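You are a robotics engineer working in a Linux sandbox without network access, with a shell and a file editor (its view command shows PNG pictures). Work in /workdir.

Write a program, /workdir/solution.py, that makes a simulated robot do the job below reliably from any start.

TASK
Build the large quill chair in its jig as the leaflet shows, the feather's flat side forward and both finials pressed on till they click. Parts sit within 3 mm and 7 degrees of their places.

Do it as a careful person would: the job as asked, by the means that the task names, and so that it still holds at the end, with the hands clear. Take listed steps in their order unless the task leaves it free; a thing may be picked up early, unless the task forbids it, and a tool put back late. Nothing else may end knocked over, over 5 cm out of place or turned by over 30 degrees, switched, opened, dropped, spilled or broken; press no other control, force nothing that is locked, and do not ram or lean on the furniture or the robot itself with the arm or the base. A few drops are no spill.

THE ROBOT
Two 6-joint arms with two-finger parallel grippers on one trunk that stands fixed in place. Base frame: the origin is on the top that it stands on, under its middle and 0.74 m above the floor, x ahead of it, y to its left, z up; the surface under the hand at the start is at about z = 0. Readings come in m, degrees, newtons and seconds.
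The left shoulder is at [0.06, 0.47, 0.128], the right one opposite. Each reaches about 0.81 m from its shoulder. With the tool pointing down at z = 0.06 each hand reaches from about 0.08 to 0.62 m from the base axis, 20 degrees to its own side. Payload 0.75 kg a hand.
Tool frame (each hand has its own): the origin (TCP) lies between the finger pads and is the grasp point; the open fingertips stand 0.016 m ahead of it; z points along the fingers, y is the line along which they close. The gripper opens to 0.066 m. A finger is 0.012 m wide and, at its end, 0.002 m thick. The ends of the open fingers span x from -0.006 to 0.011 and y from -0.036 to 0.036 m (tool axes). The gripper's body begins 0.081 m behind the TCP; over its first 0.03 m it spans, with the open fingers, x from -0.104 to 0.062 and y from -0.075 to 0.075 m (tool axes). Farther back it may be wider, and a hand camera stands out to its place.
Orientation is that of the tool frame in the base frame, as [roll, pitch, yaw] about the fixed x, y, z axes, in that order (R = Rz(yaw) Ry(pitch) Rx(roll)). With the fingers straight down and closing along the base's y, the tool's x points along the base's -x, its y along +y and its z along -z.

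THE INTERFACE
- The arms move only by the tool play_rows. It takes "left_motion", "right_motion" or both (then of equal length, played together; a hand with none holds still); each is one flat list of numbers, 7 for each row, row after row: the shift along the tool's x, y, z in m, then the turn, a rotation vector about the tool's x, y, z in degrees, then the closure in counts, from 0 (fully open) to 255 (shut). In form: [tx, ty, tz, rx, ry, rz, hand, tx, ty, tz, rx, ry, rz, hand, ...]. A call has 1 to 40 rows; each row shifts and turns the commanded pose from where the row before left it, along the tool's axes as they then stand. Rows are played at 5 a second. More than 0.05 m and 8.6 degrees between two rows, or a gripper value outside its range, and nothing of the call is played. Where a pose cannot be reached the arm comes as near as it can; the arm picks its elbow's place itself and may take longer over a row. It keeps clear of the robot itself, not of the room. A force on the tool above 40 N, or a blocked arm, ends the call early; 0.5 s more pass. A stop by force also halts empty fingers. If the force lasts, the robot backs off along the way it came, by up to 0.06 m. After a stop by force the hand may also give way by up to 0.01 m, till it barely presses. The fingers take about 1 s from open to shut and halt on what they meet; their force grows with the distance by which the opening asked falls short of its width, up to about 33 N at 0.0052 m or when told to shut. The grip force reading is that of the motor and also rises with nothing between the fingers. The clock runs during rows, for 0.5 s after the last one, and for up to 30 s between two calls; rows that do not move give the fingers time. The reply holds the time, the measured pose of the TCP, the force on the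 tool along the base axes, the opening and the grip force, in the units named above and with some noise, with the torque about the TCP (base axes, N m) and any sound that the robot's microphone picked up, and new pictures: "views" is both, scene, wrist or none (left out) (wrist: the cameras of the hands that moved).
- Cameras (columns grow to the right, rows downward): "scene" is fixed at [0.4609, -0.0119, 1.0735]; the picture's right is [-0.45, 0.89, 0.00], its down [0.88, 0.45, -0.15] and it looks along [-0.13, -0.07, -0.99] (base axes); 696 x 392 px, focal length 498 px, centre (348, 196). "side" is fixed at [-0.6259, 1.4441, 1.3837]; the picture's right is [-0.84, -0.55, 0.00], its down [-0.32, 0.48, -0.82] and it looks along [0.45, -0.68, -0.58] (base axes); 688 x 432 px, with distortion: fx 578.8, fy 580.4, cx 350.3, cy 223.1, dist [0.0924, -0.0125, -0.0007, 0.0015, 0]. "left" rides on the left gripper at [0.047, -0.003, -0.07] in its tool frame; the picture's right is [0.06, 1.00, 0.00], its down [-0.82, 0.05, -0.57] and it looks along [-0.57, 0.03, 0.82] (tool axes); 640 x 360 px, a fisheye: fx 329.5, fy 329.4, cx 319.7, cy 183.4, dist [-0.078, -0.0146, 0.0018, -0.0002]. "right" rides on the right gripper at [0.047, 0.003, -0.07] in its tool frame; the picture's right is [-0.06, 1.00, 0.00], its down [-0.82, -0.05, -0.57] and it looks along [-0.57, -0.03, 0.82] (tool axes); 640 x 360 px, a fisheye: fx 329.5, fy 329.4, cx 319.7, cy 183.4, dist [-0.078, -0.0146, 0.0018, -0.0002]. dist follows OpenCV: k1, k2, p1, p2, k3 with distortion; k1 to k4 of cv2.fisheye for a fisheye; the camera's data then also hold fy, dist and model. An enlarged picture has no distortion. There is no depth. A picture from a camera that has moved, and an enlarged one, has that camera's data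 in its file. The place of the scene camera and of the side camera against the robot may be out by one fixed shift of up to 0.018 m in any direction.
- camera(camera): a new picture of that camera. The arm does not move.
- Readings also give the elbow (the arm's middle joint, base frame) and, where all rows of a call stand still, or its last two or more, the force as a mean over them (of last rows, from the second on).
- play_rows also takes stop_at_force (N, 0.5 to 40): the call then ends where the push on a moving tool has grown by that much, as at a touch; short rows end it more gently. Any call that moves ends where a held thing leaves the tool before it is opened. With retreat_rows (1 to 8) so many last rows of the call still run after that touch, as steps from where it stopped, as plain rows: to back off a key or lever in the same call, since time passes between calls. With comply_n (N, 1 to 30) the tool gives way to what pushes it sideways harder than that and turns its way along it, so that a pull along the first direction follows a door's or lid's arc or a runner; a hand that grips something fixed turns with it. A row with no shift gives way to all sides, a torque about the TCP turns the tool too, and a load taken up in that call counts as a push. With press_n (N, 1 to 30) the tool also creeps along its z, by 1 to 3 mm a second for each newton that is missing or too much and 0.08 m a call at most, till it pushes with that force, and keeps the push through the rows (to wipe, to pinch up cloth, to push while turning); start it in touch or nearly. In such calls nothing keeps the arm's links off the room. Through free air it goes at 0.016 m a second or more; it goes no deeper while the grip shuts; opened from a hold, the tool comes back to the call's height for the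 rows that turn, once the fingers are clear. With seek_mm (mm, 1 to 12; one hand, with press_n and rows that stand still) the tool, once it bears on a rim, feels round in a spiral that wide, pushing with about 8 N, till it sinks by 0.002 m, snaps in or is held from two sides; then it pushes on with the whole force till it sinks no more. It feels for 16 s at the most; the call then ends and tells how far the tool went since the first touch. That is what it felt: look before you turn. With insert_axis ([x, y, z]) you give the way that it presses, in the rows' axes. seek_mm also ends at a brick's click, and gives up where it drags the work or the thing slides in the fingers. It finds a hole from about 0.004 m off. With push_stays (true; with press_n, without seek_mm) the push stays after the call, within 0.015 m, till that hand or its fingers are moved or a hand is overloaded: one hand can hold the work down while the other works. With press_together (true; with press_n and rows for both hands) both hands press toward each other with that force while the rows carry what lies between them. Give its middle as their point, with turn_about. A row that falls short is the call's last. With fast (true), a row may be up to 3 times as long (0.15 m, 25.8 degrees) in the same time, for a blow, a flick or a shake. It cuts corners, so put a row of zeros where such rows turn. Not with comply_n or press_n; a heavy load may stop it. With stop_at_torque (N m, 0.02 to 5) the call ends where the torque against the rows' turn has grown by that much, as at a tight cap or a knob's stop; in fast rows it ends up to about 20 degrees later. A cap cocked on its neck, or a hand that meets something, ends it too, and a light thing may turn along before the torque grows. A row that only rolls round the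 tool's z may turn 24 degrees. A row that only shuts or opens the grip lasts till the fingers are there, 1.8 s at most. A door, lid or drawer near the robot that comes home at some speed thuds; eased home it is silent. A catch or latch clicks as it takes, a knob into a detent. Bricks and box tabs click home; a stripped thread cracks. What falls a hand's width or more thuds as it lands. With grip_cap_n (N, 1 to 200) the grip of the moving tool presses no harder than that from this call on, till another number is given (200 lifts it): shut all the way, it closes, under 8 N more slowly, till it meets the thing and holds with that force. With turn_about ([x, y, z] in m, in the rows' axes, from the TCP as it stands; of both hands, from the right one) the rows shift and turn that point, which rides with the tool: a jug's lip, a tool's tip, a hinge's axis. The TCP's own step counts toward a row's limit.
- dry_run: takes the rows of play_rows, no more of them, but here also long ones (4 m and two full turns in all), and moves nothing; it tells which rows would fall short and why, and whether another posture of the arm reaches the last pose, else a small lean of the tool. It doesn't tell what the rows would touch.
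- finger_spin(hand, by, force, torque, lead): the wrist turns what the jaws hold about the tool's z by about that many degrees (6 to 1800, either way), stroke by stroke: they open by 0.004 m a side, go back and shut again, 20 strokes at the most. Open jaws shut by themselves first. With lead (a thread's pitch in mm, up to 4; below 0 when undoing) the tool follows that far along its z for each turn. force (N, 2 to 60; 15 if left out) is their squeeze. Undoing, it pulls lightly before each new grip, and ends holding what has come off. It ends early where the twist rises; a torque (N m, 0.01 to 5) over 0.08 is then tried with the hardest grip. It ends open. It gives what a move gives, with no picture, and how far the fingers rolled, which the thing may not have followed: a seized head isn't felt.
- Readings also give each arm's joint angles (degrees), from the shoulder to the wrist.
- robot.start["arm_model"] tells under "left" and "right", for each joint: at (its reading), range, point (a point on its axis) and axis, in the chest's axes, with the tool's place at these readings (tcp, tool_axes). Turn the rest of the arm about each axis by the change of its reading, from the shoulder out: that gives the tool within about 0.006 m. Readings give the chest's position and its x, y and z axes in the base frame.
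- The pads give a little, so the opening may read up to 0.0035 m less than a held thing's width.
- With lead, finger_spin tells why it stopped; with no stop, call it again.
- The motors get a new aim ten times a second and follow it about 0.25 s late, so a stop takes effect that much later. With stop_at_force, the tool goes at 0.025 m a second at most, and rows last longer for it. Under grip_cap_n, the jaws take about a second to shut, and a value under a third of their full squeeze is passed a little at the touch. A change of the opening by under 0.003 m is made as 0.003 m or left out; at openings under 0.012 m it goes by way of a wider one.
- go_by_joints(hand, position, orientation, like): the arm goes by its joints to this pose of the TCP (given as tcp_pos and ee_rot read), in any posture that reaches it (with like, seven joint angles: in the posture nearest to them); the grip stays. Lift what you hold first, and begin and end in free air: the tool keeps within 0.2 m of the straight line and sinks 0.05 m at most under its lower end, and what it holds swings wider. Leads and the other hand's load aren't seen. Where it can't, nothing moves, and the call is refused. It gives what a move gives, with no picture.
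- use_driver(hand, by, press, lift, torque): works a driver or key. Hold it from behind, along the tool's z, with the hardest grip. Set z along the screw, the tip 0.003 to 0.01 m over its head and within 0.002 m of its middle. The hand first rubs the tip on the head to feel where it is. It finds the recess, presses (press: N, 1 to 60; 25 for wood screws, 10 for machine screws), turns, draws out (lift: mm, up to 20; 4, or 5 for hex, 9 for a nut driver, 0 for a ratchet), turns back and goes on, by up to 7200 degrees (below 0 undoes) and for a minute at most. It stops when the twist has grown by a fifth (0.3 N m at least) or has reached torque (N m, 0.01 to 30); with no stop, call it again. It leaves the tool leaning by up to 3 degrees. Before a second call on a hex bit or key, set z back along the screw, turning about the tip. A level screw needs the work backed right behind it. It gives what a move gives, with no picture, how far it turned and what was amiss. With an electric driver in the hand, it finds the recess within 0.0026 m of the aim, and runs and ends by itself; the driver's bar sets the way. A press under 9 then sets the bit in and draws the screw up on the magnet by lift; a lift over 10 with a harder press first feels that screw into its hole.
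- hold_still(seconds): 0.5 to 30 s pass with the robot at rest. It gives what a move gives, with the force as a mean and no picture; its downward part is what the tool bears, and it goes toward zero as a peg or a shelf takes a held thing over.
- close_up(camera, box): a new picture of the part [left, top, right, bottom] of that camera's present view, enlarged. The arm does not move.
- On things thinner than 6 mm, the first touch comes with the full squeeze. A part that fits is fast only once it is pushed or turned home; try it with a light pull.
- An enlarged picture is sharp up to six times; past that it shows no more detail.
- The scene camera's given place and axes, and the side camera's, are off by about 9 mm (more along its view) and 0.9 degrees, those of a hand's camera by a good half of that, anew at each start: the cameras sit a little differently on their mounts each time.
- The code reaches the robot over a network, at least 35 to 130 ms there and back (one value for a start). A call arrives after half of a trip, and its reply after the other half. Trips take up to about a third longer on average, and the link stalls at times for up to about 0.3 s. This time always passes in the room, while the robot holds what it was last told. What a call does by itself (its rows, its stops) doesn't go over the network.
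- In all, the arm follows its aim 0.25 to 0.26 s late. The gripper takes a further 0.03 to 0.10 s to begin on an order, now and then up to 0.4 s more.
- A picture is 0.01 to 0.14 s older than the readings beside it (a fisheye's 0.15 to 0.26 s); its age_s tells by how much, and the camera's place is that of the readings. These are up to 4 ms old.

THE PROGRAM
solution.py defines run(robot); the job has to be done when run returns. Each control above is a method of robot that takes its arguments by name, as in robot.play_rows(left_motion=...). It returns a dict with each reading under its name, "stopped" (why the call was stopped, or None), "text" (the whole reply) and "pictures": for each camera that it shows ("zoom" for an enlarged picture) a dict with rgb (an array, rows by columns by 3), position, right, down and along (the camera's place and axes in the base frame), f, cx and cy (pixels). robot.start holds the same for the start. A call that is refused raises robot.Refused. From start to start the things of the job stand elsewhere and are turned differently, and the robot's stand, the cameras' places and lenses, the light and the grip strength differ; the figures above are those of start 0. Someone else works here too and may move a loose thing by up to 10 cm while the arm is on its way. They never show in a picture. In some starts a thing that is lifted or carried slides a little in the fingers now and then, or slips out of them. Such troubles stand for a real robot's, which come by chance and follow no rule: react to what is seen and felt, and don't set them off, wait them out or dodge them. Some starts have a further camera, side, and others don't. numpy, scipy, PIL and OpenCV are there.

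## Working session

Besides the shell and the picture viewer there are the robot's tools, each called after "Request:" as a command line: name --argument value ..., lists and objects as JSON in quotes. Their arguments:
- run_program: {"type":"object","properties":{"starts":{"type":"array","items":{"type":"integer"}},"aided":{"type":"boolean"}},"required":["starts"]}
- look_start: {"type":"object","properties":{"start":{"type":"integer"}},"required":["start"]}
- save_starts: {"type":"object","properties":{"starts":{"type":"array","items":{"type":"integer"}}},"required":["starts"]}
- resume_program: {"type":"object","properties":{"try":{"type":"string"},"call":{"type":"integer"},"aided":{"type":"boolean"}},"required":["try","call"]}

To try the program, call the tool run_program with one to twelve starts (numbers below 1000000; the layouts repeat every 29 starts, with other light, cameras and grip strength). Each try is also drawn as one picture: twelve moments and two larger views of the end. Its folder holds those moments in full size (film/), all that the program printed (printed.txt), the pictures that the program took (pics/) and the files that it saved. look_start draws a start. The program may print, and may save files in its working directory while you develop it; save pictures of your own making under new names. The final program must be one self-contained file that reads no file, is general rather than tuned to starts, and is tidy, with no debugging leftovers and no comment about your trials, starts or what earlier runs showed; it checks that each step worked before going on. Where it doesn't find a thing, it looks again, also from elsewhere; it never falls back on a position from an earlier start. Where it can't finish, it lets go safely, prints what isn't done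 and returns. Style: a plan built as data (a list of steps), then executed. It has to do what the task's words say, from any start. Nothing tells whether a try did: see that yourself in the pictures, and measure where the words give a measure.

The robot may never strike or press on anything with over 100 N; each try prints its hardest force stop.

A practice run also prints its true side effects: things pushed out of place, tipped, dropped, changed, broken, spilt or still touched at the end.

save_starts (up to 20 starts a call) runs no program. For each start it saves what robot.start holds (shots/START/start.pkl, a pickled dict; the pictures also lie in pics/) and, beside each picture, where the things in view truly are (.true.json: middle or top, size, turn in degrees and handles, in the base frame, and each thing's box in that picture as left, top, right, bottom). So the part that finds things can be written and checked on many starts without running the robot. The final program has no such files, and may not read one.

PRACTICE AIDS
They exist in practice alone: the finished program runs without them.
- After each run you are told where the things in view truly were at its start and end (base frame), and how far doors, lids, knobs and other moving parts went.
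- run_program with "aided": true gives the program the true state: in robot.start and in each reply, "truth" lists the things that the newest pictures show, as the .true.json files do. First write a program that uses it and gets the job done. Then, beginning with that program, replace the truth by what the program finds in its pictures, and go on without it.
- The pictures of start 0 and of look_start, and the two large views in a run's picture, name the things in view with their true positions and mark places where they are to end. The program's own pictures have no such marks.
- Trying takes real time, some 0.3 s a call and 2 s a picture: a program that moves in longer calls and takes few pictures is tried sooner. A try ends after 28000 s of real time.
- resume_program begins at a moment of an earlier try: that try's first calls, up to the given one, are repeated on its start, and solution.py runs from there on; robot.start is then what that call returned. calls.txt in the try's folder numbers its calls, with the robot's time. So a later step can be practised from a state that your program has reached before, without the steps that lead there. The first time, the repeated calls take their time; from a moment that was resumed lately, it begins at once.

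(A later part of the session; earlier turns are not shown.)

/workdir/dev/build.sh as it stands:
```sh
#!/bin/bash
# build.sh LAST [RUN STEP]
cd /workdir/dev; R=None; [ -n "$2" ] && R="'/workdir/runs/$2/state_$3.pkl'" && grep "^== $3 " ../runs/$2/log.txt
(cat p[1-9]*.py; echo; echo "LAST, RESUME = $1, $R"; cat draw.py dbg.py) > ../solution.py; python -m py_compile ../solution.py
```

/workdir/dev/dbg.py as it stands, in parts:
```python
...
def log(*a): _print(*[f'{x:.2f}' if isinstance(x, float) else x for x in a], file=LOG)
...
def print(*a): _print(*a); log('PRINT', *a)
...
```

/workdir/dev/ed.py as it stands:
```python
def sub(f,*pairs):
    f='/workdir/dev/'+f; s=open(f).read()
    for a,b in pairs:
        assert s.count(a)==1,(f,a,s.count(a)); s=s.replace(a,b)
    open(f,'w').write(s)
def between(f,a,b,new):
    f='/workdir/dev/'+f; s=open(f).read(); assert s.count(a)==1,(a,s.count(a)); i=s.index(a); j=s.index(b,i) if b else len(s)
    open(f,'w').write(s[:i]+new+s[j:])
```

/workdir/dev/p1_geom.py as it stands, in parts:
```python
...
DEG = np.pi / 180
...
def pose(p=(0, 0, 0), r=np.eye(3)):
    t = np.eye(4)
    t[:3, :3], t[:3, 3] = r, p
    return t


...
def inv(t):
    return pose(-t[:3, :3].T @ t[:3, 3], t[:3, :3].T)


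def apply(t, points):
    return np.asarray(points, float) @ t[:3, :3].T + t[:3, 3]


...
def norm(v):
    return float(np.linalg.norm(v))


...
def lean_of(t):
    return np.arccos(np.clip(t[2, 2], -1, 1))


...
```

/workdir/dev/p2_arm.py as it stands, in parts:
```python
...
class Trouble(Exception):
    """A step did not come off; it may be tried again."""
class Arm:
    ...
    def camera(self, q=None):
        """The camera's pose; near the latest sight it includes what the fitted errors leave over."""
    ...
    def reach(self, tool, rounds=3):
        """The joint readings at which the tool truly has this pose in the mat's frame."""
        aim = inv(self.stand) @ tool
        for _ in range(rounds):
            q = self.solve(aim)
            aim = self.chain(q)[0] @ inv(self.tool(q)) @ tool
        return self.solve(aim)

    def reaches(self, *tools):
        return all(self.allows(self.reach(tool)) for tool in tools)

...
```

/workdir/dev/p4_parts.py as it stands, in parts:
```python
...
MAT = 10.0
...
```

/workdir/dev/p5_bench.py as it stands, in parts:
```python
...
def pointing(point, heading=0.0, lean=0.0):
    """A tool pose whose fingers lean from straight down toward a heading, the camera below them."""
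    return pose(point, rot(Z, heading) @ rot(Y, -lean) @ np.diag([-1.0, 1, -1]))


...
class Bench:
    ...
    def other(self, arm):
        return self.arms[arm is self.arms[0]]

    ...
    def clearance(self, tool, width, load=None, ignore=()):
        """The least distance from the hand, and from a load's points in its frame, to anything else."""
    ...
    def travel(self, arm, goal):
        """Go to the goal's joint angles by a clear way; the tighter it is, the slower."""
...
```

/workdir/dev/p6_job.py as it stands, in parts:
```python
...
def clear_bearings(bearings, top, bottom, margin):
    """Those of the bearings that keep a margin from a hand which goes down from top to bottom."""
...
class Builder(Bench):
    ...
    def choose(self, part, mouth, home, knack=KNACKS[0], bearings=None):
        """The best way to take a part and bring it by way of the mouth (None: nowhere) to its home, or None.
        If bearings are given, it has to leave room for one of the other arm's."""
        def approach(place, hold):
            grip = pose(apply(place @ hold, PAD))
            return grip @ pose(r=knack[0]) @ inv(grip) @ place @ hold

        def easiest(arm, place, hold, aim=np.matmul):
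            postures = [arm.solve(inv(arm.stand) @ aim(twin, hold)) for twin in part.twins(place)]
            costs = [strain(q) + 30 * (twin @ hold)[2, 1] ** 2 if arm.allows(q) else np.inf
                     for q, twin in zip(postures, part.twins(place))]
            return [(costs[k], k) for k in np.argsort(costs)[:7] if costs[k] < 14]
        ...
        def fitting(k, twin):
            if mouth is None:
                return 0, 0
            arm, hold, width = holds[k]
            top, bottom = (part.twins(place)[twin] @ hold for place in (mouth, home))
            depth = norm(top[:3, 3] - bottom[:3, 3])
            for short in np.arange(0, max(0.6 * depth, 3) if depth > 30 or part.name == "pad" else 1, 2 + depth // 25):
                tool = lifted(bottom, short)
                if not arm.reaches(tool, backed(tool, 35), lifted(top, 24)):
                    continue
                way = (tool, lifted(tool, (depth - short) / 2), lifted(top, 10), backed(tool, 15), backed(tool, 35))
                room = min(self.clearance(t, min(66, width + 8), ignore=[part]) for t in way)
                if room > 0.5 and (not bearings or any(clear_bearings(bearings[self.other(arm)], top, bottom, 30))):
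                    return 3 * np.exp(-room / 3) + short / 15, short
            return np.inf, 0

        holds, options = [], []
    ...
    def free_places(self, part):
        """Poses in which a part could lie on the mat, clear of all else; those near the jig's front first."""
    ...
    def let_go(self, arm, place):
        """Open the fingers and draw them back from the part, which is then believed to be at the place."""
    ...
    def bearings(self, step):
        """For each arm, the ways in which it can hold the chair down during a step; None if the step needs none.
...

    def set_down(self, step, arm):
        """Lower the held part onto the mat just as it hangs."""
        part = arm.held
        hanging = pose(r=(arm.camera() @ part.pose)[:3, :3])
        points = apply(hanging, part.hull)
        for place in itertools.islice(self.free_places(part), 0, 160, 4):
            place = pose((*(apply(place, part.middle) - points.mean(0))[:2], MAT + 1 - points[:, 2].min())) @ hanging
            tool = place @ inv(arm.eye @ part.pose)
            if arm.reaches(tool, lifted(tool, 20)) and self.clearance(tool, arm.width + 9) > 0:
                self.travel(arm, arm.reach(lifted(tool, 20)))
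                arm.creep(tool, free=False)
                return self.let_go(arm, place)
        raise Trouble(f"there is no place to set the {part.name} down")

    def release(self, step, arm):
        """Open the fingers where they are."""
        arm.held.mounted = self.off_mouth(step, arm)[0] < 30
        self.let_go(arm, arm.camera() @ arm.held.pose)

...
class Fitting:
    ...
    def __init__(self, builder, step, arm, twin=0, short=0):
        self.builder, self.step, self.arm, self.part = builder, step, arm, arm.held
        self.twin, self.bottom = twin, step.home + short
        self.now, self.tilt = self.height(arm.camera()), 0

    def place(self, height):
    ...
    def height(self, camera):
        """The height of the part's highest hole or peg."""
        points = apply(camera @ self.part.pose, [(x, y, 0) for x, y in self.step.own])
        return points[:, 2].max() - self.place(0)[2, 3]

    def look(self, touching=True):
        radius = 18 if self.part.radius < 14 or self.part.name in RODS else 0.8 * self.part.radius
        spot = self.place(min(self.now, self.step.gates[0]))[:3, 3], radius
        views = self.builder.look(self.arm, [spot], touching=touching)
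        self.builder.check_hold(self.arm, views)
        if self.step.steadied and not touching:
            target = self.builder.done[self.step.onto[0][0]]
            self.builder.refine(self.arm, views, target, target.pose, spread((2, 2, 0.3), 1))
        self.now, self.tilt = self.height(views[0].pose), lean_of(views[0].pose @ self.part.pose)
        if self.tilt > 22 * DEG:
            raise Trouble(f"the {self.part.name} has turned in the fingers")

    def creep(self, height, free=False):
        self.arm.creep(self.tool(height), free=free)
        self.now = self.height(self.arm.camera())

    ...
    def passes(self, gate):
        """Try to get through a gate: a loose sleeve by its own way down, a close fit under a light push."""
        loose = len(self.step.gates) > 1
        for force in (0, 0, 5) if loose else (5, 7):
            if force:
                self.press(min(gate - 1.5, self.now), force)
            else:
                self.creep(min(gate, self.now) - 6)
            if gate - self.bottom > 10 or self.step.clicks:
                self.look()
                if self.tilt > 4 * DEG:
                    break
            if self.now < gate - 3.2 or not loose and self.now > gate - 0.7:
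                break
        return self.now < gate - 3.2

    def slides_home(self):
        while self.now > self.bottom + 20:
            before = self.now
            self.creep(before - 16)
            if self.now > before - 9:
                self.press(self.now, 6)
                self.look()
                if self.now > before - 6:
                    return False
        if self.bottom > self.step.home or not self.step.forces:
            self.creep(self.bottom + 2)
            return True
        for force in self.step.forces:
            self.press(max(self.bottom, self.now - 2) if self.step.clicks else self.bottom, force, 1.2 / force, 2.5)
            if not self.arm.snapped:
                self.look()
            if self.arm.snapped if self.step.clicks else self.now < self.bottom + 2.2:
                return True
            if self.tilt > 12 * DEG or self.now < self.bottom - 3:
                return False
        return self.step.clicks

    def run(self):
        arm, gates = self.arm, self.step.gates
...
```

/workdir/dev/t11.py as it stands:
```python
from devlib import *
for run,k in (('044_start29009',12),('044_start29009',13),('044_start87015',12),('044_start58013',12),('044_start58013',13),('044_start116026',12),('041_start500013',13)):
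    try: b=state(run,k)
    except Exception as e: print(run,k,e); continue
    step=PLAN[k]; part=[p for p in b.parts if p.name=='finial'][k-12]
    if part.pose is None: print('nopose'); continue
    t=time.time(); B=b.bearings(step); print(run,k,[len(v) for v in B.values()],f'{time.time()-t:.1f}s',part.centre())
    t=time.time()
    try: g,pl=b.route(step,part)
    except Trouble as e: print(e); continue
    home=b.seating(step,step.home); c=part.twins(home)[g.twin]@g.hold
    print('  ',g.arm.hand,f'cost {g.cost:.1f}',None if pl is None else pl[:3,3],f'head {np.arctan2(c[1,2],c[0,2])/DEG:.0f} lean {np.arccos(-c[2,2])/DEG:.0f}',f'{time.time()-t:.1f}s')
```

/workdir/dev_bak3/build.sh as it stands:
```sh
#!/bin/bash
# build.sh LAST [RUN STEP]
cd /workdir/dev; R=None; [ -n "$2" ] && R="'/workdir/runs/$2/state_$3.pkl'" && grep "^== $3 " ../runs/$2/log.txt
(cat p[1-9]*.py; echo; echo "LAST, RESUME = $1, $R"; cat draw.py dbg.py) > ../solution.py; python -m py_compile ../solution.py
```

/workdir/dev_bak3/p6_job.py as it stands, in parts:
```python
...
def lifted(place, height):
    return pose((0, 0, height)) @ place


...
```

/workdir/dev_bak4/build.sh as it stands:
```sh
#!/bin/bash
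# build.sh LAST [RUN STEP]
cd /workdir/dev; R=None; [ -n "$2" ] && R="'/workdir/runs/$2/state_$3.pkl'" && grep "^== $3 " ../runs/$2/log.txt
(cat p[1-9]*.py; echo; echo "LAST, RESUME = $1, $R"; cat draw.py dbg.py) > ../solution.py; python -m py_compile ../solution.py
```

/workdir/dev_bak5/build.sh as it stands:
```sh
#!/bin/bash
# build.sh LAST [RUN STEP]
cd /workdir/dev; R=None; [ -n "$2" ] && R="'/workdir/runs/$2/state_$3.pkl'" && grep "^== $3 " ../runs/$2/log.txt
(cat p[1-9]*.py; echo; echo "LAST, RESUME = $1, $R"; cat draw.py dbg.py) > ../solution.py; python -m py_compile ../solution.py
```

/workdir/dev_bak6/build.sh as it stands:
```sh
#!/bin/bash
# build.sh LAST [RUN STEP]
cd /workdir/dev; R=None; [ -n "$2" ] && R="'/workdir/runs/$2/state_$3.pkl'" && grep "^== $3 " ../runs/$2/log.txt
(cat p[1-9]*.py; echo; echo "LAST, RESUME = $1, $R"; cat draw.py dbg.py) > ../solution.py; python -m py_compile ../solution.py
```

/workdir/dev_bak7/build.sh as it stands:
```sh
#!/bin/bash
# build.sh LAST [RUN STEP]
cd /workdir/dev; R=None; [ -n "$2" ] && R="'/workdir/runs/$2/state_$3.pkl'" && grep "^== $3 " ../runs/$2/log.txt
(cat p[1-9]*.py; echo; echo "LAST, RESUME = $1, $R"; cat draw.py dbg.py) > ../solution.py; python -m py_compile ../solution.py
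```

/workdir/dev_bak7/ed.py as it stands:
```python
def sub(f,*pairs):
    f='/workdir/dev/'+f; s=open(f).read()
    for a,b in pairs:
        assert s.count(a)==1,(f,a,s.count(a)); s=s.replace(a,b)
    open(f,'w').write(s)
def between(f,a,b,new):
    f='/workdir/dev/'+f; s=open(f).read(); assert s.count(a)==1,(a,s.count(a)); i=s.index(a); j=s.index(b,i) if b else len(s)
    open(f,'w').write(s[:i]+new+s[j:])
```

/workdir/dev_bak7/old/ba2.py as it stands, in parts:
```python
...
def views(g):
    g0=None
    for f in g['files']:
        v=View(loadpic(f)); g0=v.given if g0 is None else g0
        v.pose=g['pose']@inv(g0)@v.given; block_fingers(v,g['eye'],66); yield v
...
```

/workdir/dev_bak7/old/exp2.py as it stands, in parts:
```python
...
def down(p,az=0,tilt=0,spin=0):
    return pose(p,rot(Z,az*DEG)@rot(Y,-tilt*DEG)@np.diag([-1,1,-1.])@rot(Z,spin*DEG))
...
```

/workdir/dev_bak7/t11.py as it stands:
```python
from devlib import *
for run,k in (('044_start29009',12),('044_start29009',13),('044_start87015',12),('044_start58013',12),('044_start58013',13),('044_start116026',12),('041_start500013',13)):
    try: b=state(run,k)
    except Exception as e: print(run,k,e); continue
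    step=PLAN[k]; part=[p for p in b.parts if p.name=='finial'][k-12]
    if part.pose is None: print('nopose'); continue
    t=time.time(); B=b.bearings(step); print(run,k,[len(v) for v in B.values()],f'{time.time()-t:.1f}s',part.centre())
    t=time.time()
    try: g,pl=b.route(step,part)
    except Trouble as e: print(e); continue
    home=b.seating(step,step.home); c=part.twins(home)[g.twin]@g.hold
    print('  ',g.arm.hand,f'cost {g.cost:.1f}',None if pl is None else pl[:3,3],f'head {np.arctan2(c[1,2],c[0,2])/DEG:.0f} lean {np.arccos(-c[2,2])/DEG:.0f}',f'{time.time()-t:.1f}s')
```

View /workdir/pics/m.png

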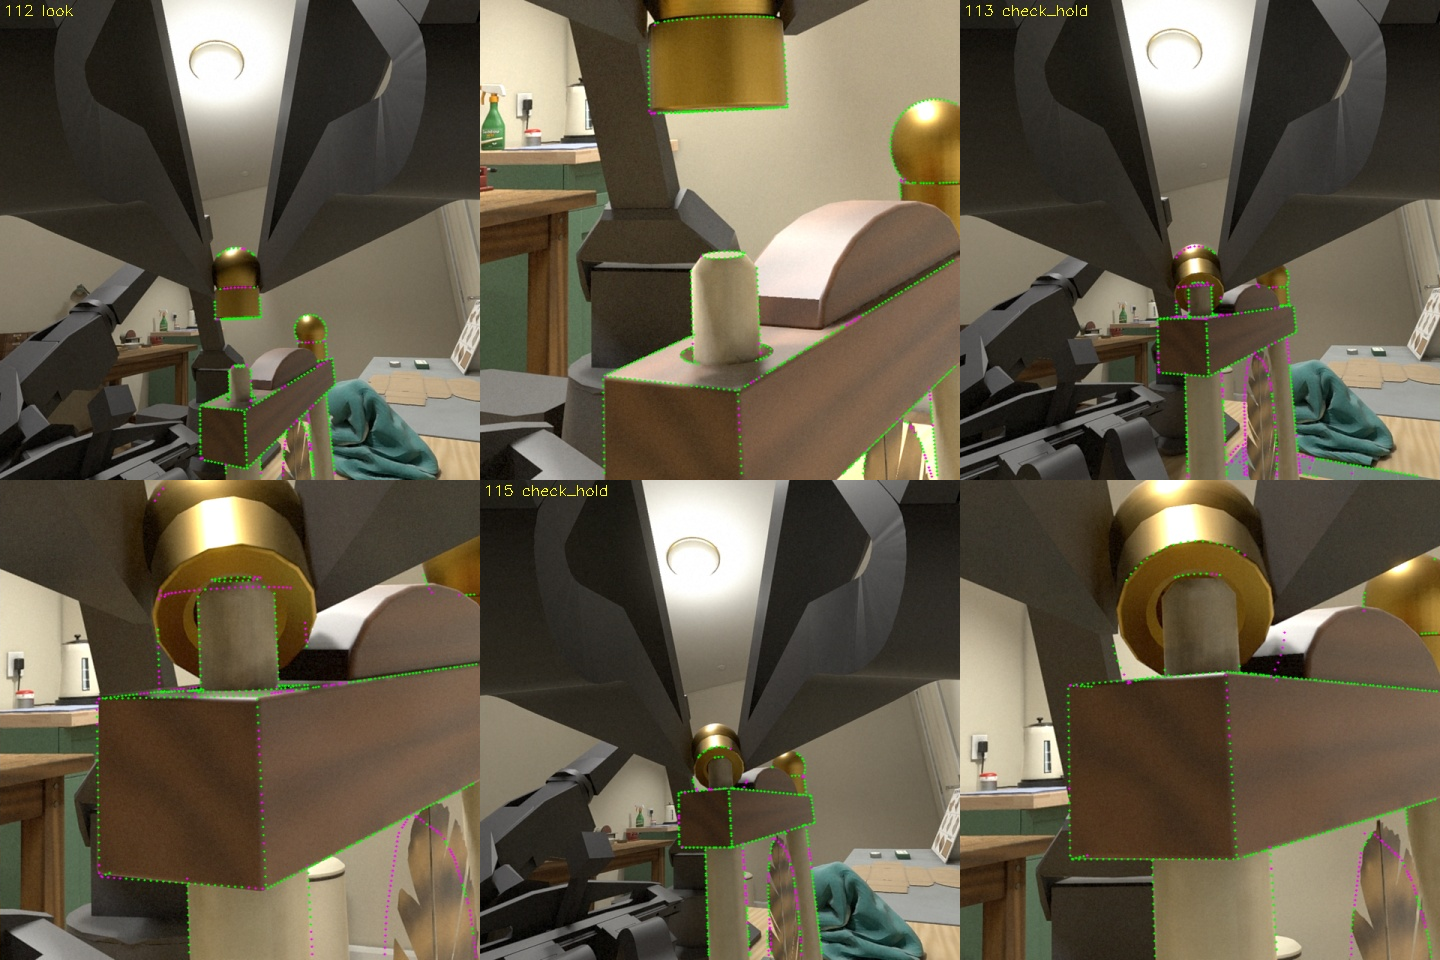

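```bash
cd /workdir/dev; cat > e.py <<'EOF'
from ed import *
between('p6_job.py',"    def set_down(self, step, arm):","    def release(self, step, arm):",'''    def set_down(self, step, arm):
        """Lower the held part onto the mat just as it hangs, or else as it hangs with the fingers down."""
        part, hold = arm.held, inv(arm.eye @ arm.held.pose)
        spots = [apply(place, part.middle) for place in itertools.islice(self.free_places(part), 0, 160, 4)]
        tools = [arm.tool()] + [pointing((0, 0, 0), -45 * DEG * arm.side, lean * DEG) for lean in (0, 25, -25)]
        for above, tool, spot in itertools.product((1, 6, 12), tools, spots):
            hanging = pose(r=(tool @ inv(hold))[:3, :3])
            points = apply(hanging, part.hull)
            place = pose((*(spot - points.mean(0))[:2], MAT + above - points[:, 2].min())) @ hanging
            if arm.reaches(place @ hold, lifted(place @ hold, 20)) and self.clearance(place @ hold, arm.width + 9) > 0:
                self.travel(arm, arm.reach(lifted(place @ hold, 20)))
                arm.creep(place @ hold, free=False)
                return self.let_go(arm, place)
        raise Trouble(f"there is no place to set the {part.name} down")

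''')
sub('p6_job.py',
("""                if room > 0.5 and (not bearings or any(clear_bearings(bearings[self.other(arm)], top, bottom, 30))):
                    return 3 * np.exp(-room / 3) + short / 15, short
""","""                if room > 0.5 and (not bearings or any(clear_bearings(bearings[self.other(arm)], top, bottom, 30))):
                    level = max(0, 120 - lean_of(top) / DEG) / 3 if bearings else 0
                    return 3 * np.exp(-room / 3) + short / 15 + level, short
"""),
("""        If bearings are given, it has to leave room for one of the other arm's.\"\"\"
""","""        If bearings are given, it has to leave room for one of the other arm's, and had better not be level.\"\"\"
"""),
("""        self.now, self.tilt = self.height(arm.camera()), 0
""","""        self.now, self.tilt, self.aside = self.height(arm.camera()), 0, 0
"""),
("""        if self.tilt > 22 * DEG:
""","""        self.aside = norm((views[0].pose @ self.part.pose - self.place(0))[:2, 3])
        if self.tilt > 22 * DEG:
"""),
("""        for force in (0, 0, 5) if loose else (5, 7):
""","""        for force in (0, 0, 5) if loose else (3.5, 6) if self.step.clicks else (5, 7):
"""),
("""                self.look()
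                if self.tilt > 4 * DEG:
""","""                self.look()
                if self.aside > 5:
                    return False
                if self.tilt > 4 * DEG:
"""),
("""            if self.tilt > 12 * DEG or self.now < self.bottom - 3:
                return False
""","""            if self.tilt > 12 * DEG or self.now < self.bottom - 3:
                return False
            if self.step.clicks and self.builder.clearance(self.tool(self.bottom), self.arm.width) < -1:
                break
"""))
EOF
python e.py; cat > t19.py <<'EOF'
import re,glob
import numpy as np
# how far aside parts were measured while being threaded
for f in sorted(glob.glob('/workdir/runs/04[89]*/log.txt')+glob.glob('/workdir/runs/050*/log.txt')):
    cur=None;T=False;R={}
    for l in open(f):
        if l.startswith('== '): cur=int(l.split()[1])
        if 'look#' in l: T=' T ' in l
        if 'meas check_hold' in l and T:
            p=np.array(re.search(r'at \[([^\]]*)\]',l)[1].split(),float)
            t={4:(-35,0),5:(-35,0),9:(7,0),11:(7,0),0:(-8,-32),1:(-62,-32),2:(-8,32),3:(-62,32),7:(7,36),8:(7,-36),6:(-35,0),10:(7,0),12:(7,36),13:(7,-36)}[cur]
            R[cur]=max(R.get(cur,0),np.hypot(*(p[:2]-t)))
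    print(f.split('/')[-2],' '.join(f'{k}:{v:.1f}' for k,v in R.items()))
EOF
python t19.py; sed -i "s/^for run,k in .*/for run,k in (('050_start374377',13),('050_start374377',12),('050_start406307',12),('049_start246650',12),('049_start246650',13),('049_start310514',12),('050_start438238',12),('050_start438238',13),('044_start87015',12),('044_start116026',12)):/" t11.py; python t11.py
```

```text
048_start150865 12:2.7 13:2.6
049_start246650 0:1.9 1:4.3 2:2.1 3:2.9 4:2.6 5:2.5 7:2.3 8:2.7 9:3.3 11:3.4 12:2.5 13:4.0
049_start278580 0:1.2 1:0.4 2:0.7 3:0.6 4:1.3 5:1.9 7:0.4 8:0.9 9:0.8 11:2.1 12:1.1 13:1.6
049_start310514 0:1.0 1:1.2 2:1.2 3:1.3 4:1.6 5:0.6 7:0.5 8:1.1 9:0.9 11:2.5 12:3.6 13:3.2
049_start342446 0:2.8 1:0.4 2:0.3 3:0.6 4:2.9 5:1.7 7:2.1 8:1.2 9:1.3 11:9.5 12:3.0 13:3.5
050_start374377 0:0.5 1:0.6 2:0.4 3:0.2 4:1.0 5:0.6 7:0.7 8:0.3 9:1.9 11:2.7 12:5.1 13:11.0
050_start406307 0:0.5 1:0.4 2:0.4 3:0.4 4:0.7 5:0.9 7:1.1 8:0.7 9:1.7 11:3.2
050_start438238 0:3.0 1:1.8 2:1.6 3:1.7 4:1.7 5:1.4 7:2.4 8:1.3 9:1.8 11:2.5 12:1.1 13:4.3
050_start470168 0:0.5 1:0.5 2:2.6 3:0.6 4:2.1 5:0.5 7:0.3 8:0.2 9:1.3 11:4.8 12:5.0 13:5.3
050_start374377 13 [14, 12] 0.6s [ -32.4  -442.2     7.03]
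   right cost 7.8 [-112.57 -180.     16.5 ] head -0 lean 80 3.1s
050_start374377 12 [14, 12] 0.6s [ 156.99 -272.07   17.1 ]
   right cost 4.9 None head 75 lean 50 1.3s
050_start406307 12 [14, 14] 0.6s [ -55.93 -396.63   17.35]
   right cost 7.8 [-112.57 -180.     16.5 ] head -0 lean 80 2.7s
049_start246650 12 [13, 15] 0.6s [  50.8  -269.51   17.22]
   right cost 8.5 None head 74 lean 60 1.5s
049_start246650 13 [13, 15] 0.6s [ -31.83 -274.36   17.06]
   right cost 4.3 None head 45 lean 50 1.2s
049_start310514 12 [15, 16] 0.7s [ -30.19 -429.09    7.35]
   right cost 7.4 None head 75 lean 60 1.4s
050_start438238 12 [13, 15] 0.6s [  78.1  -389.37   17.43]
   right cost 5.7 None head 76 lean 50 1.2s
050_start438238 13 [13, 15] 0.6s [  59.75 -346.1    17.2 ]
   right cost 4.9 None head 45 lean 50 1.2s
044_start87015 12 [14, 15] 0.6s [  -4.42 -417.37    5.88]
   right cost 8.2 None head 75 lean 60 1.1s
044_start116026 12 [15, 14] 0.6s [  -6.63 -303.09   16.81]
   right cost 11.3 [-112.57 -180.     16.5 ] head -0 lean 90 3.2s
```

```bash
cd /workdir/dev; awk '/^== 11/{f=1} /^== 12/{f=0} f' ../runs/049_start342446/log.txt | grep -E "check_hold|press|creep" | cut -c1-170 | head -20; ./build.sh 99 050_start406307 12; echo "STAGES = [PLAN]" >> ../solution.py
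```

```text
    creep  [  0.1 -23.3   9.1] -> [0.7 1.1 0.8] turn [-0.  -0.   0.1] Fz -1
    creep  [ 0.7  1.1 16.3] -> [0.1 1.7 1.3] turn [ 0.4 -0.3  0.2] Fz 0
    creep  [0.1 1.7 1.3] -> [-0.6  0.4 -0.4] turn [0.1 0.2 0.2] Fz -0
    creep  [-0.7 -0.1  9.1] -> [ 0.5  0.4 -3.4] turn [-0.3  0.1 -0. ] Fz -4
   meas check_hold crest 0.56/351 d [ 0.1  6.3 -2.4  2.7 -0.1  0.4] at [  8.3   6.4 238.5] ax [ 0.2 -2.4] yaw 1.7 v79 
   meas check_hold crest 0.56/349 d [ 0.1  0.1 -0.   0.  -0.4  0. ] at [  8.3   6.5 238.4] ax [-0.2 -2.4] yaw 1.7 v80 
    creep  [0.5 6.6 3.9] -> [-0.3 -0.3  3.1] turn [ 0.2 -0.   0.2] Fz -4
    creep  [-0.3 -0.3  3.1] -> [-1.  -0.1  1.9] turn [0.1 0.  0.1] Fz -7
    press (5,) [-1.  -0.1  8.4] -> [ 3.3 -2.4 -3. ] turn [-0.8 -0.4 -0.2] Fz 4
   meas check_hold crest 0.68/358 d [-0.1 -6.4  1.6 -2.1  0.1 -0.4] at [ 10.9  -8.7 227.2] ax [-0.2  2.9] yaw 0.7 v81 
    press (7,) [ 3.3 -8.7 -1.3] -> [ 5.4 -3.4 -0.8] turn [-0.7 -0.8 -0.5] Fz 4
   meas check_hold crest 0.68/355 d [-0.1  0.2 -0.4  1.9 -0.  -0.2] at [ 12.8  -3.2 226.9] ax [-0.6 -1.1] yaw 0.6 v82 
    creep  [  5.4  -3.2 -11.7] -> [ 0.4 -0.9  2.3] turn [ 0.  -0.  -0.2] Fz -7
   meas check_hold crest 0.70/346 d [-0.1  0.1 -0.4  2.  -0.  -0.1] at [  8.   -0.9 240.9] ax [ 0.2 -0.1] yaw 1.2 v83 
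    creep  [ 0.5 -0.9  6.4] -> [0.5 0.5 1.2] turn [ 0.1 -0.1 -0.1] Fz -0
    press (5,) [0.5 0.5 7.7] -> [ 0.9 -2.  -6.1] turn [-1.  -0.   0.1] Fz 1
   meas check_hold crest 0.69/320 d [-0.  -0.3  1.2 -3.3  0.1 -0.3] at [  8.4  -2.3 223.7] ax [0.1 6.3] yaw 1.2 v84 
    creep  [  0.9  -2.3 -15. ] -> [ 0.9  2.  -6.3] turn [-0.2  0.4  0.2] Fz 4
   meas check_hold crest 0.66/318 d [-0.   0.  -0.3 -0.4  0.  -0. ] at [  8.1   2.  231.9] ax [0.6 0.6] yaw 1.4 v85 
   meas check_hold crest 0.66/319 d [ 0.  -0.  -0.1 -0.1 -0.   0. ] at [  8.1   2.  231.9] ax [0.6 0.6] yaw 1.4 v86 
== 12 first finial call 428 t 842 cpu 157
== 12 first finial call 452 t 891 cpu 163
== 12 first finial call 501 t 1008 cpu 172
== 12 first finial call 552 t 1132 cpu 181
== 12 first finial call 587 t 1208 cpu 189
== 12 first finial call 639 t 1337 cpu 199
== 12 first finial call 699 t 1479 cpu 214
== 12 first finial call 731 t 1559 cpu 221
```

Request:
resume_program --try "050_start406307" --call 428

```text
start 406307: the program ran to its end; ended at 1153 s after 139 calls; force stops 0; side effects: none; picture: runs/054_start406307/film.png
truly, at the start (base frame, m): swan quill leg middle [0.455, 0.32, 0.054], turned -90.0 degrees; swan quill leg middle [0.455, 0.272, 0.054], turned -90.0 degrees; swan quill leg middle [0.455, 0.224, 0.054], turned -90.0 degrees; swan quill leg middle [0.455, 0.176, 0.054], turned -90.0 degrees; quill stretcher frame middle [0.35, 0.185, 0.023], turned -90.0 degrees; maple seat frame middle [0.357, 0.369, 0.021], turned 126.0 degrees; long quill post middle [0.465, -0.136, 0.08], turned -90.0 degrees; long quill post middle [0.465, -0.248, 0.08], turned -90.0 degrees; maple back rail middle [0.38, -0.15, 0.023], turned -90.0 degrees; feather splat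 middle [0.465, -0.189, 0.055], turned -90.0 degrees; arched crest rail middle [0.33, -0.15, 0.028], turned -90.0 degrees; drop-in seat pad middle [0.275, -0.259, 0.019], turned -46.0 degrees; brass finial middle [0.304, -0.376, 0.017], turned -66.0 degrees; brass finial middle [0.387, -0.391, 0.007], turned -152.0 degrees; weighted chair jig middle [0.325, 0.02, 0.023], turned -90.0 degrees; chair job board middle [0.36, 0.02, 0.014], turned -90.0 degrees
truly, at the end (base frame, m): swan quill leg middle [0.352, -0.012, 0.061], turned -135.0 degrees; swan quill leg middle [0.298, -0.011, 0.061], turned -118.0 degrees; swan quill leg middle [0.352, 0.053, 0.061], turned -118.0 degrees; swan quill leg middle [0.298, 0.053, 0.061], turned -117.0 degrees; quill stretcher frame middle [0.325, 0.021, 0.057], turned -90.0 degrees; maple seat frame middle [0.33, 0.02, 0.101], turned -90.0 degrees; long quill post middle [0.367, 0.057, 0.163], turned -44.0 degrees; long quill post middle [0.367, -0.015, 0.163], turned -102.0 degrees; maple back rail middle [0.367, 0.021, 0.129], turned -90.0 degrees; feather splat middle [0.367, 0.024, 0.166], turned -92.0 degrees; arched crest rail middle [0.367, 0.021, 0.22], turned -90.0 degrees; drop-in seat pad middle [0.324, 0.021, 0.109], turned 0.0 degrees; brass finial middle [0.367, 0.057, 0.232], turned -117.0 degrees; brass finial middle [0.367, -0.015, 0.232], turned -106.0 degrees; teal t-shirt middle [0.304, 0.545, 0.034], its own corners (two of the hem, then the upper outer ends) [[0.373, 0.545, 0.002], [0.316, 0.545, 0.001], [0.275, 0.639, 0.001], [0.363, 0.463, 0.005]], the middle of its top edge [0.213, 0.55, 0.002], 21% lying open; yellow duster middle [0.384, -0.495, 0.016], its own corners [[0.398, -0.523, 0.001], [0.309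, -0.489, 0.001], [0.391, -0.546, 0.021], [0.52, -0.53, 0.001]], 28% lying open
The chair is built.
```

```bash
cd /workdir/dev; grep -E "^==|choose|RELAY|press|!!|PRINT|did |sits" ../runs/054_start406307/log.txt | cut -c1-170; ./build.sh 99; python - <<'EOF'
print([(s,s%29) for s in (502099,534029,565960,597891,629821)])
print({l:next(s for s in range(640000+12007*i,10**6) if s%29==l) for i,l in enumerate((7,10,12,24,16,17,6,8,9,14,15,19,20,21,1,2,3,4,5,11,13,18,26,0))})
EOF
```

```text
== 12 first finial call 428 t 0 cpu 0
 RELAY
 choose right [-4.4  0.  13.4] head -177 lean -6 q [  22.   -9.  142.   -4.   42. -158.] -> head 0 lean -5 q [ 54.  14. 112.   5.  57.  52.] short 0.00 cost 7.74 opening 
 choose right [-3.4  0.  15.5] head -0 lean -35 q [43. 29. 97. 24. 82. 35.] -> head 75 lean 50 q [ 53.  18.  76.  24.  40. -32.] short 0.00 cost 4.17 opening 28 1s
    press (8,) [-0.3 -0.6  9.3] -> [-1.3  2.1  0.4] turn [0.5 1.  0.7] Fz 11
    press (3.5,) [ 0.8 -0.8  6.8] -> [ 0.6 -0.5 -4.1] turn [-0.4 -0.1  0. ] Fz 6
   !! None snap
    press (11,) [ 0.5 -0.5  2.1] -> [ 1.4 -0.1  0.5] turn [ 0.  -0.4  0.1] Fz 4
   meas sits finial 0.88/201 d [-0.1 -0.5  0.8  2.  -1.2 -0. ] at [  7.2  37.3 222.2] ax [-1.2 -2. ] yaw -0.1 v97 
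  sits True [-0.1 -0.5  0.8  2.  -1.2 -0. ] sd 1.5
== 13 second finial call 488 t 974 cpu 12
 RELAY
 choose right [-4.3  1.1 13.4] head -264 lean -4 q [ 17.   2. 133. -12.  33. -68.] -> head 0 lean -5 q [ 54.  14. 112.   5.  57.  52.] short 0.00 cost 9.37 opening 22 5s
 choose right [-3.4  0.  15.5] head -1 lean -34 q [42. 28. 97. 23. 82. 35.] -> head 60 lean 50 q [ 53.   5.  94.   8.  31. -10.] short 0.00 cost 3.90 opening 28 1s
    press (8,) [ 0.1 -0.4 11.7] -> [-0.9  0.8  0.6] turn [0.8 0.5 0.3] Fz 13
    press (3.5,) [0.2 0.5 7.1] -> [-0.3 -0.8 -3.8] turn [-0.4  0.4 -0. ] Fz 5
   !! None snap
    press (11,) [-0.5 -0.8  2.1] -> [ 0.1 -1.5  0.6] turn [-0.1  0.   0.1] Fz 4
   meas sits finial 0.78/219 d [-0.3 -0.2  0.8  1.  -0.5 -0. ] at [  7.8 -34.1 221.8] ax [-0.5 -1. ] yaw 0.6 v111 
  sits True [-0.3 -0.2  0.8  1.  -0.5 -0. ] sd 1.5
   meas sits feather 0.69/171 d [-0.1 -0.  -0.2 -0.4 -0.4 -2.3] at [  6.7   0.5 124.6] ax [-0.3  0.4] yaw -1.9 v112 
  sits True [-0.1 -0.  -0.2 -0.4 -0.4 -2.3] sd 0.5
== 99 review [] call 565 t 1146 cpu 33
PRINT The chair is built.
[(502099, 22), (534029, 23), (565960, 25), (597891, 27), (629821, 28)]
{7: 640008, 10: 652017, 12: 664025, 24: 676043, 16: 688041, 17: 700048, 6: 712043, 8: 724051, 9: 736058, 14: 748069, 15: 760076, 19: 772086, 20: 784093, 21: 796100, 1: 808115, 2: 820122, 3: 832129, 4: 844136, 5: 856143, 11: 868155, 13: 880163, 18: 892174, 26: 904159, 0: 916168}
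```

Request:
run_program --starts '[502099,534029,565960,597891]'

```text
start 502099: the program ran to its end; ended at 1250 s after 624 calls; force stops 0; side effects: none; picture: runs/055_start502099/film.png
truly, at the start (base frame, m): swan quill leg middle [0.455, 0.22, 0.054], turned -90.0 degrees; swan quill leg middle [0.455, 0.172, 0.054], turned -90.0 degrees; swan quill leg middle [0.455, 0.124, 0.054], turned -90.0 degrees; swan quill leg middle [0.455, 0.076, 0.054], turned -90.0 degrees; quill stretcher frame middle [0.35, 0.085, 0.023], turned -90.0 degrees; maple seat frame middle [0.304, 0.23, 0.023], turned -7.0 degrees; long quill post middle [0.465, -0.236, 0.08], turned -90.0 degrees; long quill post middle [0.465, -0.348, 0.08], turned -90.0 degrees; maple back rail middle [0.38, -0.25, 0.023], turned -90.0 degrees; feather splat middle [0.465, -0.289, 0.055], turned -90.0 degrees; arched crest rail middle [0.473, -0.106, 0.02], turned 158.0 degrees; drop-in seat pad middle [0.305, -0.43, 0.019], turned 8.0 degrees; brass finial middle [0.504, -0.428, 0.017], turned -86.0 degrees; brass finial middle [0.354, -0.338, 0.017], turned 108.0 degrees; weighted chair jig middle [0.325, -0.08, 0.023], turned -90.0 degrees; chair job board middle [0.36, -0.08, 0.014], turned -90.0 degrees
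truly, at the end (base frame, m): swan quill leg middle [0.351, -0.111, 0.061], turned -92.0 degrees; swan quill leg middle [0.297, -0.111, 0.061], turned -123.0 degrees; swan quill leg middle [0.352, -0.047, 0.061], turned -101.0 degrees; swan quill leg middle [0.298, -0.047, 0.061], turned -103.0 degrees; quill stretcher frame middle [0.325, -0.079, 0.057], turned -90.0 degrees; maple seat frame middle [0.329, -0.079, 0.101], turned -90.0 degrees; long quill post middle [0.366, -0.043, 0.163], turned -40.0 degrees; long quill post middle [0.367, -0.115, 0.163], turned -56.0 degrees; maple back rail middle [0.367, -0.078, 0.129], turned -90.0 degrees; feather splat middle [0.367, -0.075, 0.166], turned -89.0 degrees; arched crest rail middle [0.367, -0.079, 0.22], turned -90.0 degrees; drop-in seat pad middle [0.324, -0.078, 0.109], turned 90.0 degrees; brass finial middle [0.367, -0.115, 0.232], turned -147.0 degrees; brass finial middle [0.366, -0.043, 0.232], turned -117.0 degrees; teal t-shirt middle [0.304, 0.445, 0.034], its own corners (two of the hem, then the upper outer ends) [[0.373, 0.445, 0.002], [0.316, 0.445, 0.001], [0.275, 0.539, 0.001], [0.363, 0.363, 0.005]], the middle of its top edge [0.213, 0.45, 0.002], 21% lying open; yellow duster middle [0.384, -0.595, 0.016], its own corners [[0.398, -0.623, 0.001], [0.309, -0.589, 0.001], [0.391, -0.646, 0.021], [0.52, -0.63, 0.001]], 28% lying open
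The chair is built.

start 534029: the program ran to its end; ended at 1288 s after 600 calls; force stops 0; side effects: none; picture: runs/055_start534029/film.png
truly, at the start (base frame, m): swan quill leg middle [0.455, 0.32, 0.054], turned -90.0 degrees; swan quill leg middle [0.455, 0.272, 0.054], turned -90.0 degrees; swan quill leg middle [0.455, 0.224, 0.054], turned -90.0 degrees; swan quill leg middle [0.455, 0.176, 0.054], turned -90.0 degrees; quill stretcher frame middle [0.35, 0.185, 0.023], turned -90.0 degrees; maple seat frame middle [0.305, 0.336, 0.023], turned 63.0 degrees; long quill post middle [0.465, -0.136, 0.08], turned -90.0 degrees; long quill post middle [0.465, -0.248, 0.08], turned -90.0 degrees; maple back rail middle [0.38, -0.15, 0.023], turned -90.0 degrees; feather splat middle [0.465, -0.189, 0.055], turned -90.0 degrees; arched crest rail middle [0.457, -0.031, 0.02], turned -33.0 degrees; drop-in seat pad middle [0.236, -0.205, 0.019], turned -64.0 degrees; brass finial middle [0.418, -0.291, 0.017], turned 137.0 degrees; brass finial middle [0.274, -0.351, 0.017], turned 33.0 degrees; weighted chair jig middle [0.325, 0.02, 0.023], turned -90.0 degrees; chair job board middle [0.36, 0.02, 0.014], turned -90.0 degrees
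truly, at the end (base frame, m): swan quill leg middle [0.352, -0.012, 0.061], turned -138.0 degrees; swan quill leg middle [0.298, -0.012, 0.061], turned -116.0 degrees; swan quill leg middle [0.352, 0.052, 0.061], turned -106.0 degrees; swan quill leg middle [0.298, 0.052, 0.061], turned -116.0 degrees; quill stretcher frame middle [0.325, 0.02, 0.057], turned -90.0 degrees; maple seat frame middle [0.33, 0.02, 0.101], turned -90.0 degrees; long quill post middle [0.366, 0.057, 0.163], turned -45.0 degrees; long quill post middle [0.367, -0.015, 0.163], turned -58.0 degrees; maple back rail middle [0.367, 0.021, 0.129], turned -89.0 degrees; feather splat middle [0.367, 0.024, 0.166], turned -91.0 degrees; arched crest rail middle [0.367, 0.021, 0.22], turned 91.0 degrees; drop-in seat pad middle [0.324, 0.021, 0.109], turned 0.0 degrees; brass finial middle [0.367, -0.015, 0.232], turned -105.0 degrees; brass finial middle [0.366, 0.057, 0.232], turned -115.0 degrees; teal t-shirt middle [0.303, 0.545, 0.034], its own corners (two of the hem, then the upper outer ends) [[0.372, 0.545, 0.002], [0.316, 0.545, 0.001], [0.275, 0.639, 0.001], [0.362, 0.463, 0.005]], the middle of its top edge [0.212, 0.55, 0.002], 21% lying open; yellow duster middle [0.384, -0.495, 0.016], its own corners [[0.398, -0.522, 0.001], [0.309, -0.489, 0.001], [0.392, -0.546, 0.021], [0.52, -0.53, 0.001]], 28% lying open
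The chair is built.

start 565960: the program ran to its end; ended at 1082 s after 523 calls; force stops 0; side effects: none; picture: runs/055_start565960/film.png
truly, at the start (base frame, m): swan quill leg middle [0.455, 0.32, 0.054], turned -90.0 degrees; swan quill leg middle [0.455, 0.272, 0.054], turned -90.0 degrees; swan quill leg middle [0.455, 0.224, 0.054], turned -90.0 degrees; swan quill leg middle [0.455, 0.176, 0.054], turned -90.0 degrees; quill stretcher frame middle [0.35, 0.185, 0.023], turned -90.0 degrees; maple seat frame middle [0.27, 0.311, 0.02], turned -89.0 degrees; long quill post middle [0.465, -0.136, 0.08], turned -90.0 degrees; long quill post middle [0.465, -0.248, 0.08], turned -90.0 degrees; maple back rail middle [0.38, -0.15, 0.023], turned -90.0 degrees; feather splat middle [0.465, -0.189, 0.055], turned -90.0 degrees; arched crest rail middle [0.33, -0.15, 0.028], turned -90.0 degrees; drop-in seat pad middle [0.47, -0.332, 0.019], turned -80.0 degrees; brass finial middle [0.389, -0.372, 0.017], turned -66.0 degrees; brass finial middle [0.282, -0.207, 0.017], turned -179.0 degrees; weighted chair jig middle [0.325, 0.02, 0.023], turned -90.0 degrees; chair job board middle [0.36, 0.02, 0.014], turned -90.0 degrees
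truly, at the end (base frame, m): swan quill leg middle [0.352, -0.011, 0.061], turned -117.0 degrees; swan quill leg middle [0.298, -0.011, 0.061], turned -115.0 degrees; swan quill leg middle [0.352, 0.053, 0.061], turned -117.0 degrees; swan quill leg middle [0.298, 0.053, 0.061], turned -105.0 degrees; quill stretcher frame middle [0.325, 0.021, 0.057], turned -90.0 degrees; maple seat frame middle [0.33, 0.021, 0.101], turned -90.0 degrees; long quill post middle [0.367, 0.057, 0.163], turned -4.0 degrees; long quill post middle [0.367, -0.015, 0.163], turned -57.0 degrees; maple back rail middle [0.367, 0.021, 0.129], turned -90.0 degrees; feather splat middle [0.367, 0.024, 0.166], turned -93.0 degrees; arched crest rail middle [0.367, 0.021, 0.22], turned -90.0 degrees; drop-in seat pad middle [0.324, 0.021, 0.109], turned 0.0 degrees; brass finial middle [0.367, -0.015, 0.232], turned -121.0 degrees; brass finial middle [0.367, 0.057, 0.232], turned -114.0 degrees; teal t-shirt middle [0.303, 0.545, 0.034], its own corners (two of the hem, then the upper outer ends) [[0.372, 0.545, 0.002], [0.316, 0.545, 0.001], [0.275, 0.639, 0.001], [0.362, 0.463, 0.005]], the middle of its top edge [0.212, 0.55, 0.002], 21% lying open; yellow duster middle [0.384, -0.495, 0.016], its own corners [[0.398, -0.522, 0.001], [0.309, -0.489, 0.001], [0.392, -0.546, 0.021], [0.52, -0.53, 0.001]], 28% lying open
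The chair is built.

start 597891: the program ran to its end; ended at 1155 s after 554 calls; force stops 0; side effects: none; picture: runs/055_start597891/film.png
truly, at the start (base frame, m): swan quill leg middle [0.455, 0.32, 0.054], turned -90.0 degrees; swan quill leg middle [0.455, 0.272, 0.054], turned -90.0 degrees; swan quill leg middle [0.455, 0.224, 0.054], turned -90.0 degrees; swan quill leg middle [0.455, 0.176, 0.054], turned -90.0 degrees; quill stretcher frame middle [0.35, 0.185, 0.023], turned -90.0 degrees; maple seat frame middle [0.342, 0.369, 0.021], turned -163.0 degrees; long quill post middle [0.465, -0.136, 0.08], turned -90.0 degrees; long quill post middle [0.465, -0.248, 0.08], turned -90.0 degrees; maple back rail middle [0.38, -0.15, 0.023], turned -90.0 degrees; feather splat middle [0.465, -0.189, 0.055], turned -90.0 degrees; arched crest rail middle [0.456, -0.074, 0.02], turned -150.0 degrees; drop-in seat pad middle [0.435, -0.372, 0.019], turned 48.0 degrees; brass finial middle [0.312, -0.365, 0.017], turned 170.0 degrees; brass finial middle [0.343, -0.282, 0.017], turned 126.0 degrees; weighted chair jig middle [0.325, 0.02, 0.023], turned -90.0 degrees; chair job board middle [0.36, 0.02, 0.014], turned -90.0 degrees
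truly, at the end (base frame, m): swan quill leg middle [0.352, -0.012, 0.061], turned -139.0 degrees; swan quill leg middle [0.298, -0.011, 0.061], turned -117.0 degrees; swan quill leg middle [0.352, 0.053, 0.061], turned -119.0 degrees; swan quill leg middle [0.298, 0.053, 0.061], turned -117.0 degrees; quill stretcher frame middle [0.325, 0.021, 0.057], turned -90.0 degrees; maple seat frame middle [0.33, 0.021, 0.101], turned -90.0 degrees; long quill post middle [0.367, 0.057, 0.163], turned -40.0 degrees; long quill post middle [0.366, -0.015, 0.163], turned -52.0 degrees; maple back rail middle [0.367, 0.021, 0.129], turned -90.0 degrees; feather splat middle [0.367, 0.024, 0.166], turned -91.0 degrees; arched crest rail middle [0.367, 0.021, 0.22], turned -90.0 degrees; drop-in seat pad middle [0.324, 0.021, 0.109], turned 90.0 degrees; brass finial middle [0.367, 0.057, 0.232], turned -118.0 degrees; brass finial middle [0.366, -0.015, 0.232], turned -131.0 degrees; teal t-shirt middle [0.303, 0.545, 0.034], its own corners (two of the hem, then the upper outer ends) [[0.372, 0.545, 0.002], [0.316, 0.545, 0.001], [0.275, 0.639, 0.001], [0.362, 0.463, 0.005]], the middle of its top edge [0.212, 0.55, 0.002], 21% lying open; yellow duster middle [0.384, -0.495, 0.016], its own corners [[0.398, -0.522, 0.001], [0.309, -0.489, 0.001], [0.392, -0.546, 0.021], [0.52, -0.53, 0.001]], 28% lying open
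The chair is built.
```

```bash
cd /workdir/dev; cat sum.sh; bash sum.sh 055; for d in ../runs/055_*; do echo "## $d"; grep -E "!!|PRINT|did " $d/log.txt | cut -c1-200;  awk '/^== 12/{f=1} f' $d/log.txt | grep -E "press \(" | grep -v "(8,)" | awk '{printf "%s ", $2}'; echo; done
```

```text
for r in ../runs/$1*; do echo "$(basename $r): $(grep '^==' $r/log.txt | awk '{printf "%s:%s ",$2,$(NF-2)}') $(grep 'end call' $r/log.txt)"; grep -nE "PRINT|regrip|sits False|review \[.[a-z]|^[A-Za-z<>_.]*(Error|Trouble)|!!|FAIL|choose none" $r/log.txt | cut -c1-150 | head -${2:-8}; done
055_start502099: 0:81 1:164 2:216 3:263 4:311 5:383 6:447 7:504 8:554 9:607 10:692 10:746 11:783 99:887 10:887 10:922 10:955 99:1017 12:1017 13:1113 99:1242  end call 624 t 1249.50 cpu 234.89
307:  sits False [ 0.  -0.2  0.3 -0.2  0.3 -8.4] sd 0.4
311:  sits False [ 0.1 -0.1  0.1 -0.5  0.5 -8.3] sd 0.4
322:  did regrip
371:  sits False [ 0.   0.   0.1  0.1 -0.  -5.8] sd 0.4
372:== 99 review ['feather'] call 447 t 887 cpu 188
387:  sits False [ 0.  -0.   0.1 -0.1  0.1 -5.8] sd 0.4
396:  did regrip
403:  sits False [-0.1  0.1  0.1 -0.4  0.2 -4.4] sd 0.4
055_start534029: 0:78 1:158 2:210 3:263 4:315 5:380 6:449 6:509 7:656 8:712 9:760 10:838 11:897 99:1060 12:1061 13:1153 99:1280  end call 600 t 1287.70 cpu 237.74
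196:  sits False [ 0.3 -1.5  2.4 -5.9 -0.2  0.1] sd 0.2
201:  sits False [ 0.3  0.2  1.5 -3.9 -2.4 -0.1] sd 0.3
213:  did regrip
469:   !! None snap
506:   !! None snap
535:PRINT The chair is built.
055_start565960: 0:79 1:159 2:208 3:258 4:305 5:393 6:452 7:513 8:563 9:614 10:680 11:745 99:852 12:853 13:942 99:1074  end call 523 t 1081.50 cpu 208.22
397:   !! None snap
433:   !! None snap
462:PRINT The chair is built.
055_start597891: 0:80 1:160 2:211 3:259 4:324 5:391 6:460 7:523 8:570 9:618 10:706 11:766 99:928 12:928 13:1017 99:1147  end call 554 t 1155.30 cpu 213.92
423:   !! None snap
459:   !! None snap
488:PRINT The chair is built.
## ../runs/055_start502099
  did regrip
  did regrip
  did regrip
  did regrip
   !! None snap
   !! None snap
PRINT The chair is built.
(3.5,) (11,) (13,) (3.5,) (11,) 
## ../runs/055_start534029
  did regrip
   !! None snap
   !! None snap
PRINT The chair is built.
(3.5,) (11,) (3.5,) (11,) 
## ../runs/055_start565960
   !! None snap
   !! None snap
PRINT The chair is built.
(3.5,) (11,) (3.5,) (11,) 
## ../runs/055_start597891
   !! None snap
   !! None snap
PRINT The chair is built.
(3.5,) (11,) (13,) (3.5,) (11,) 
```

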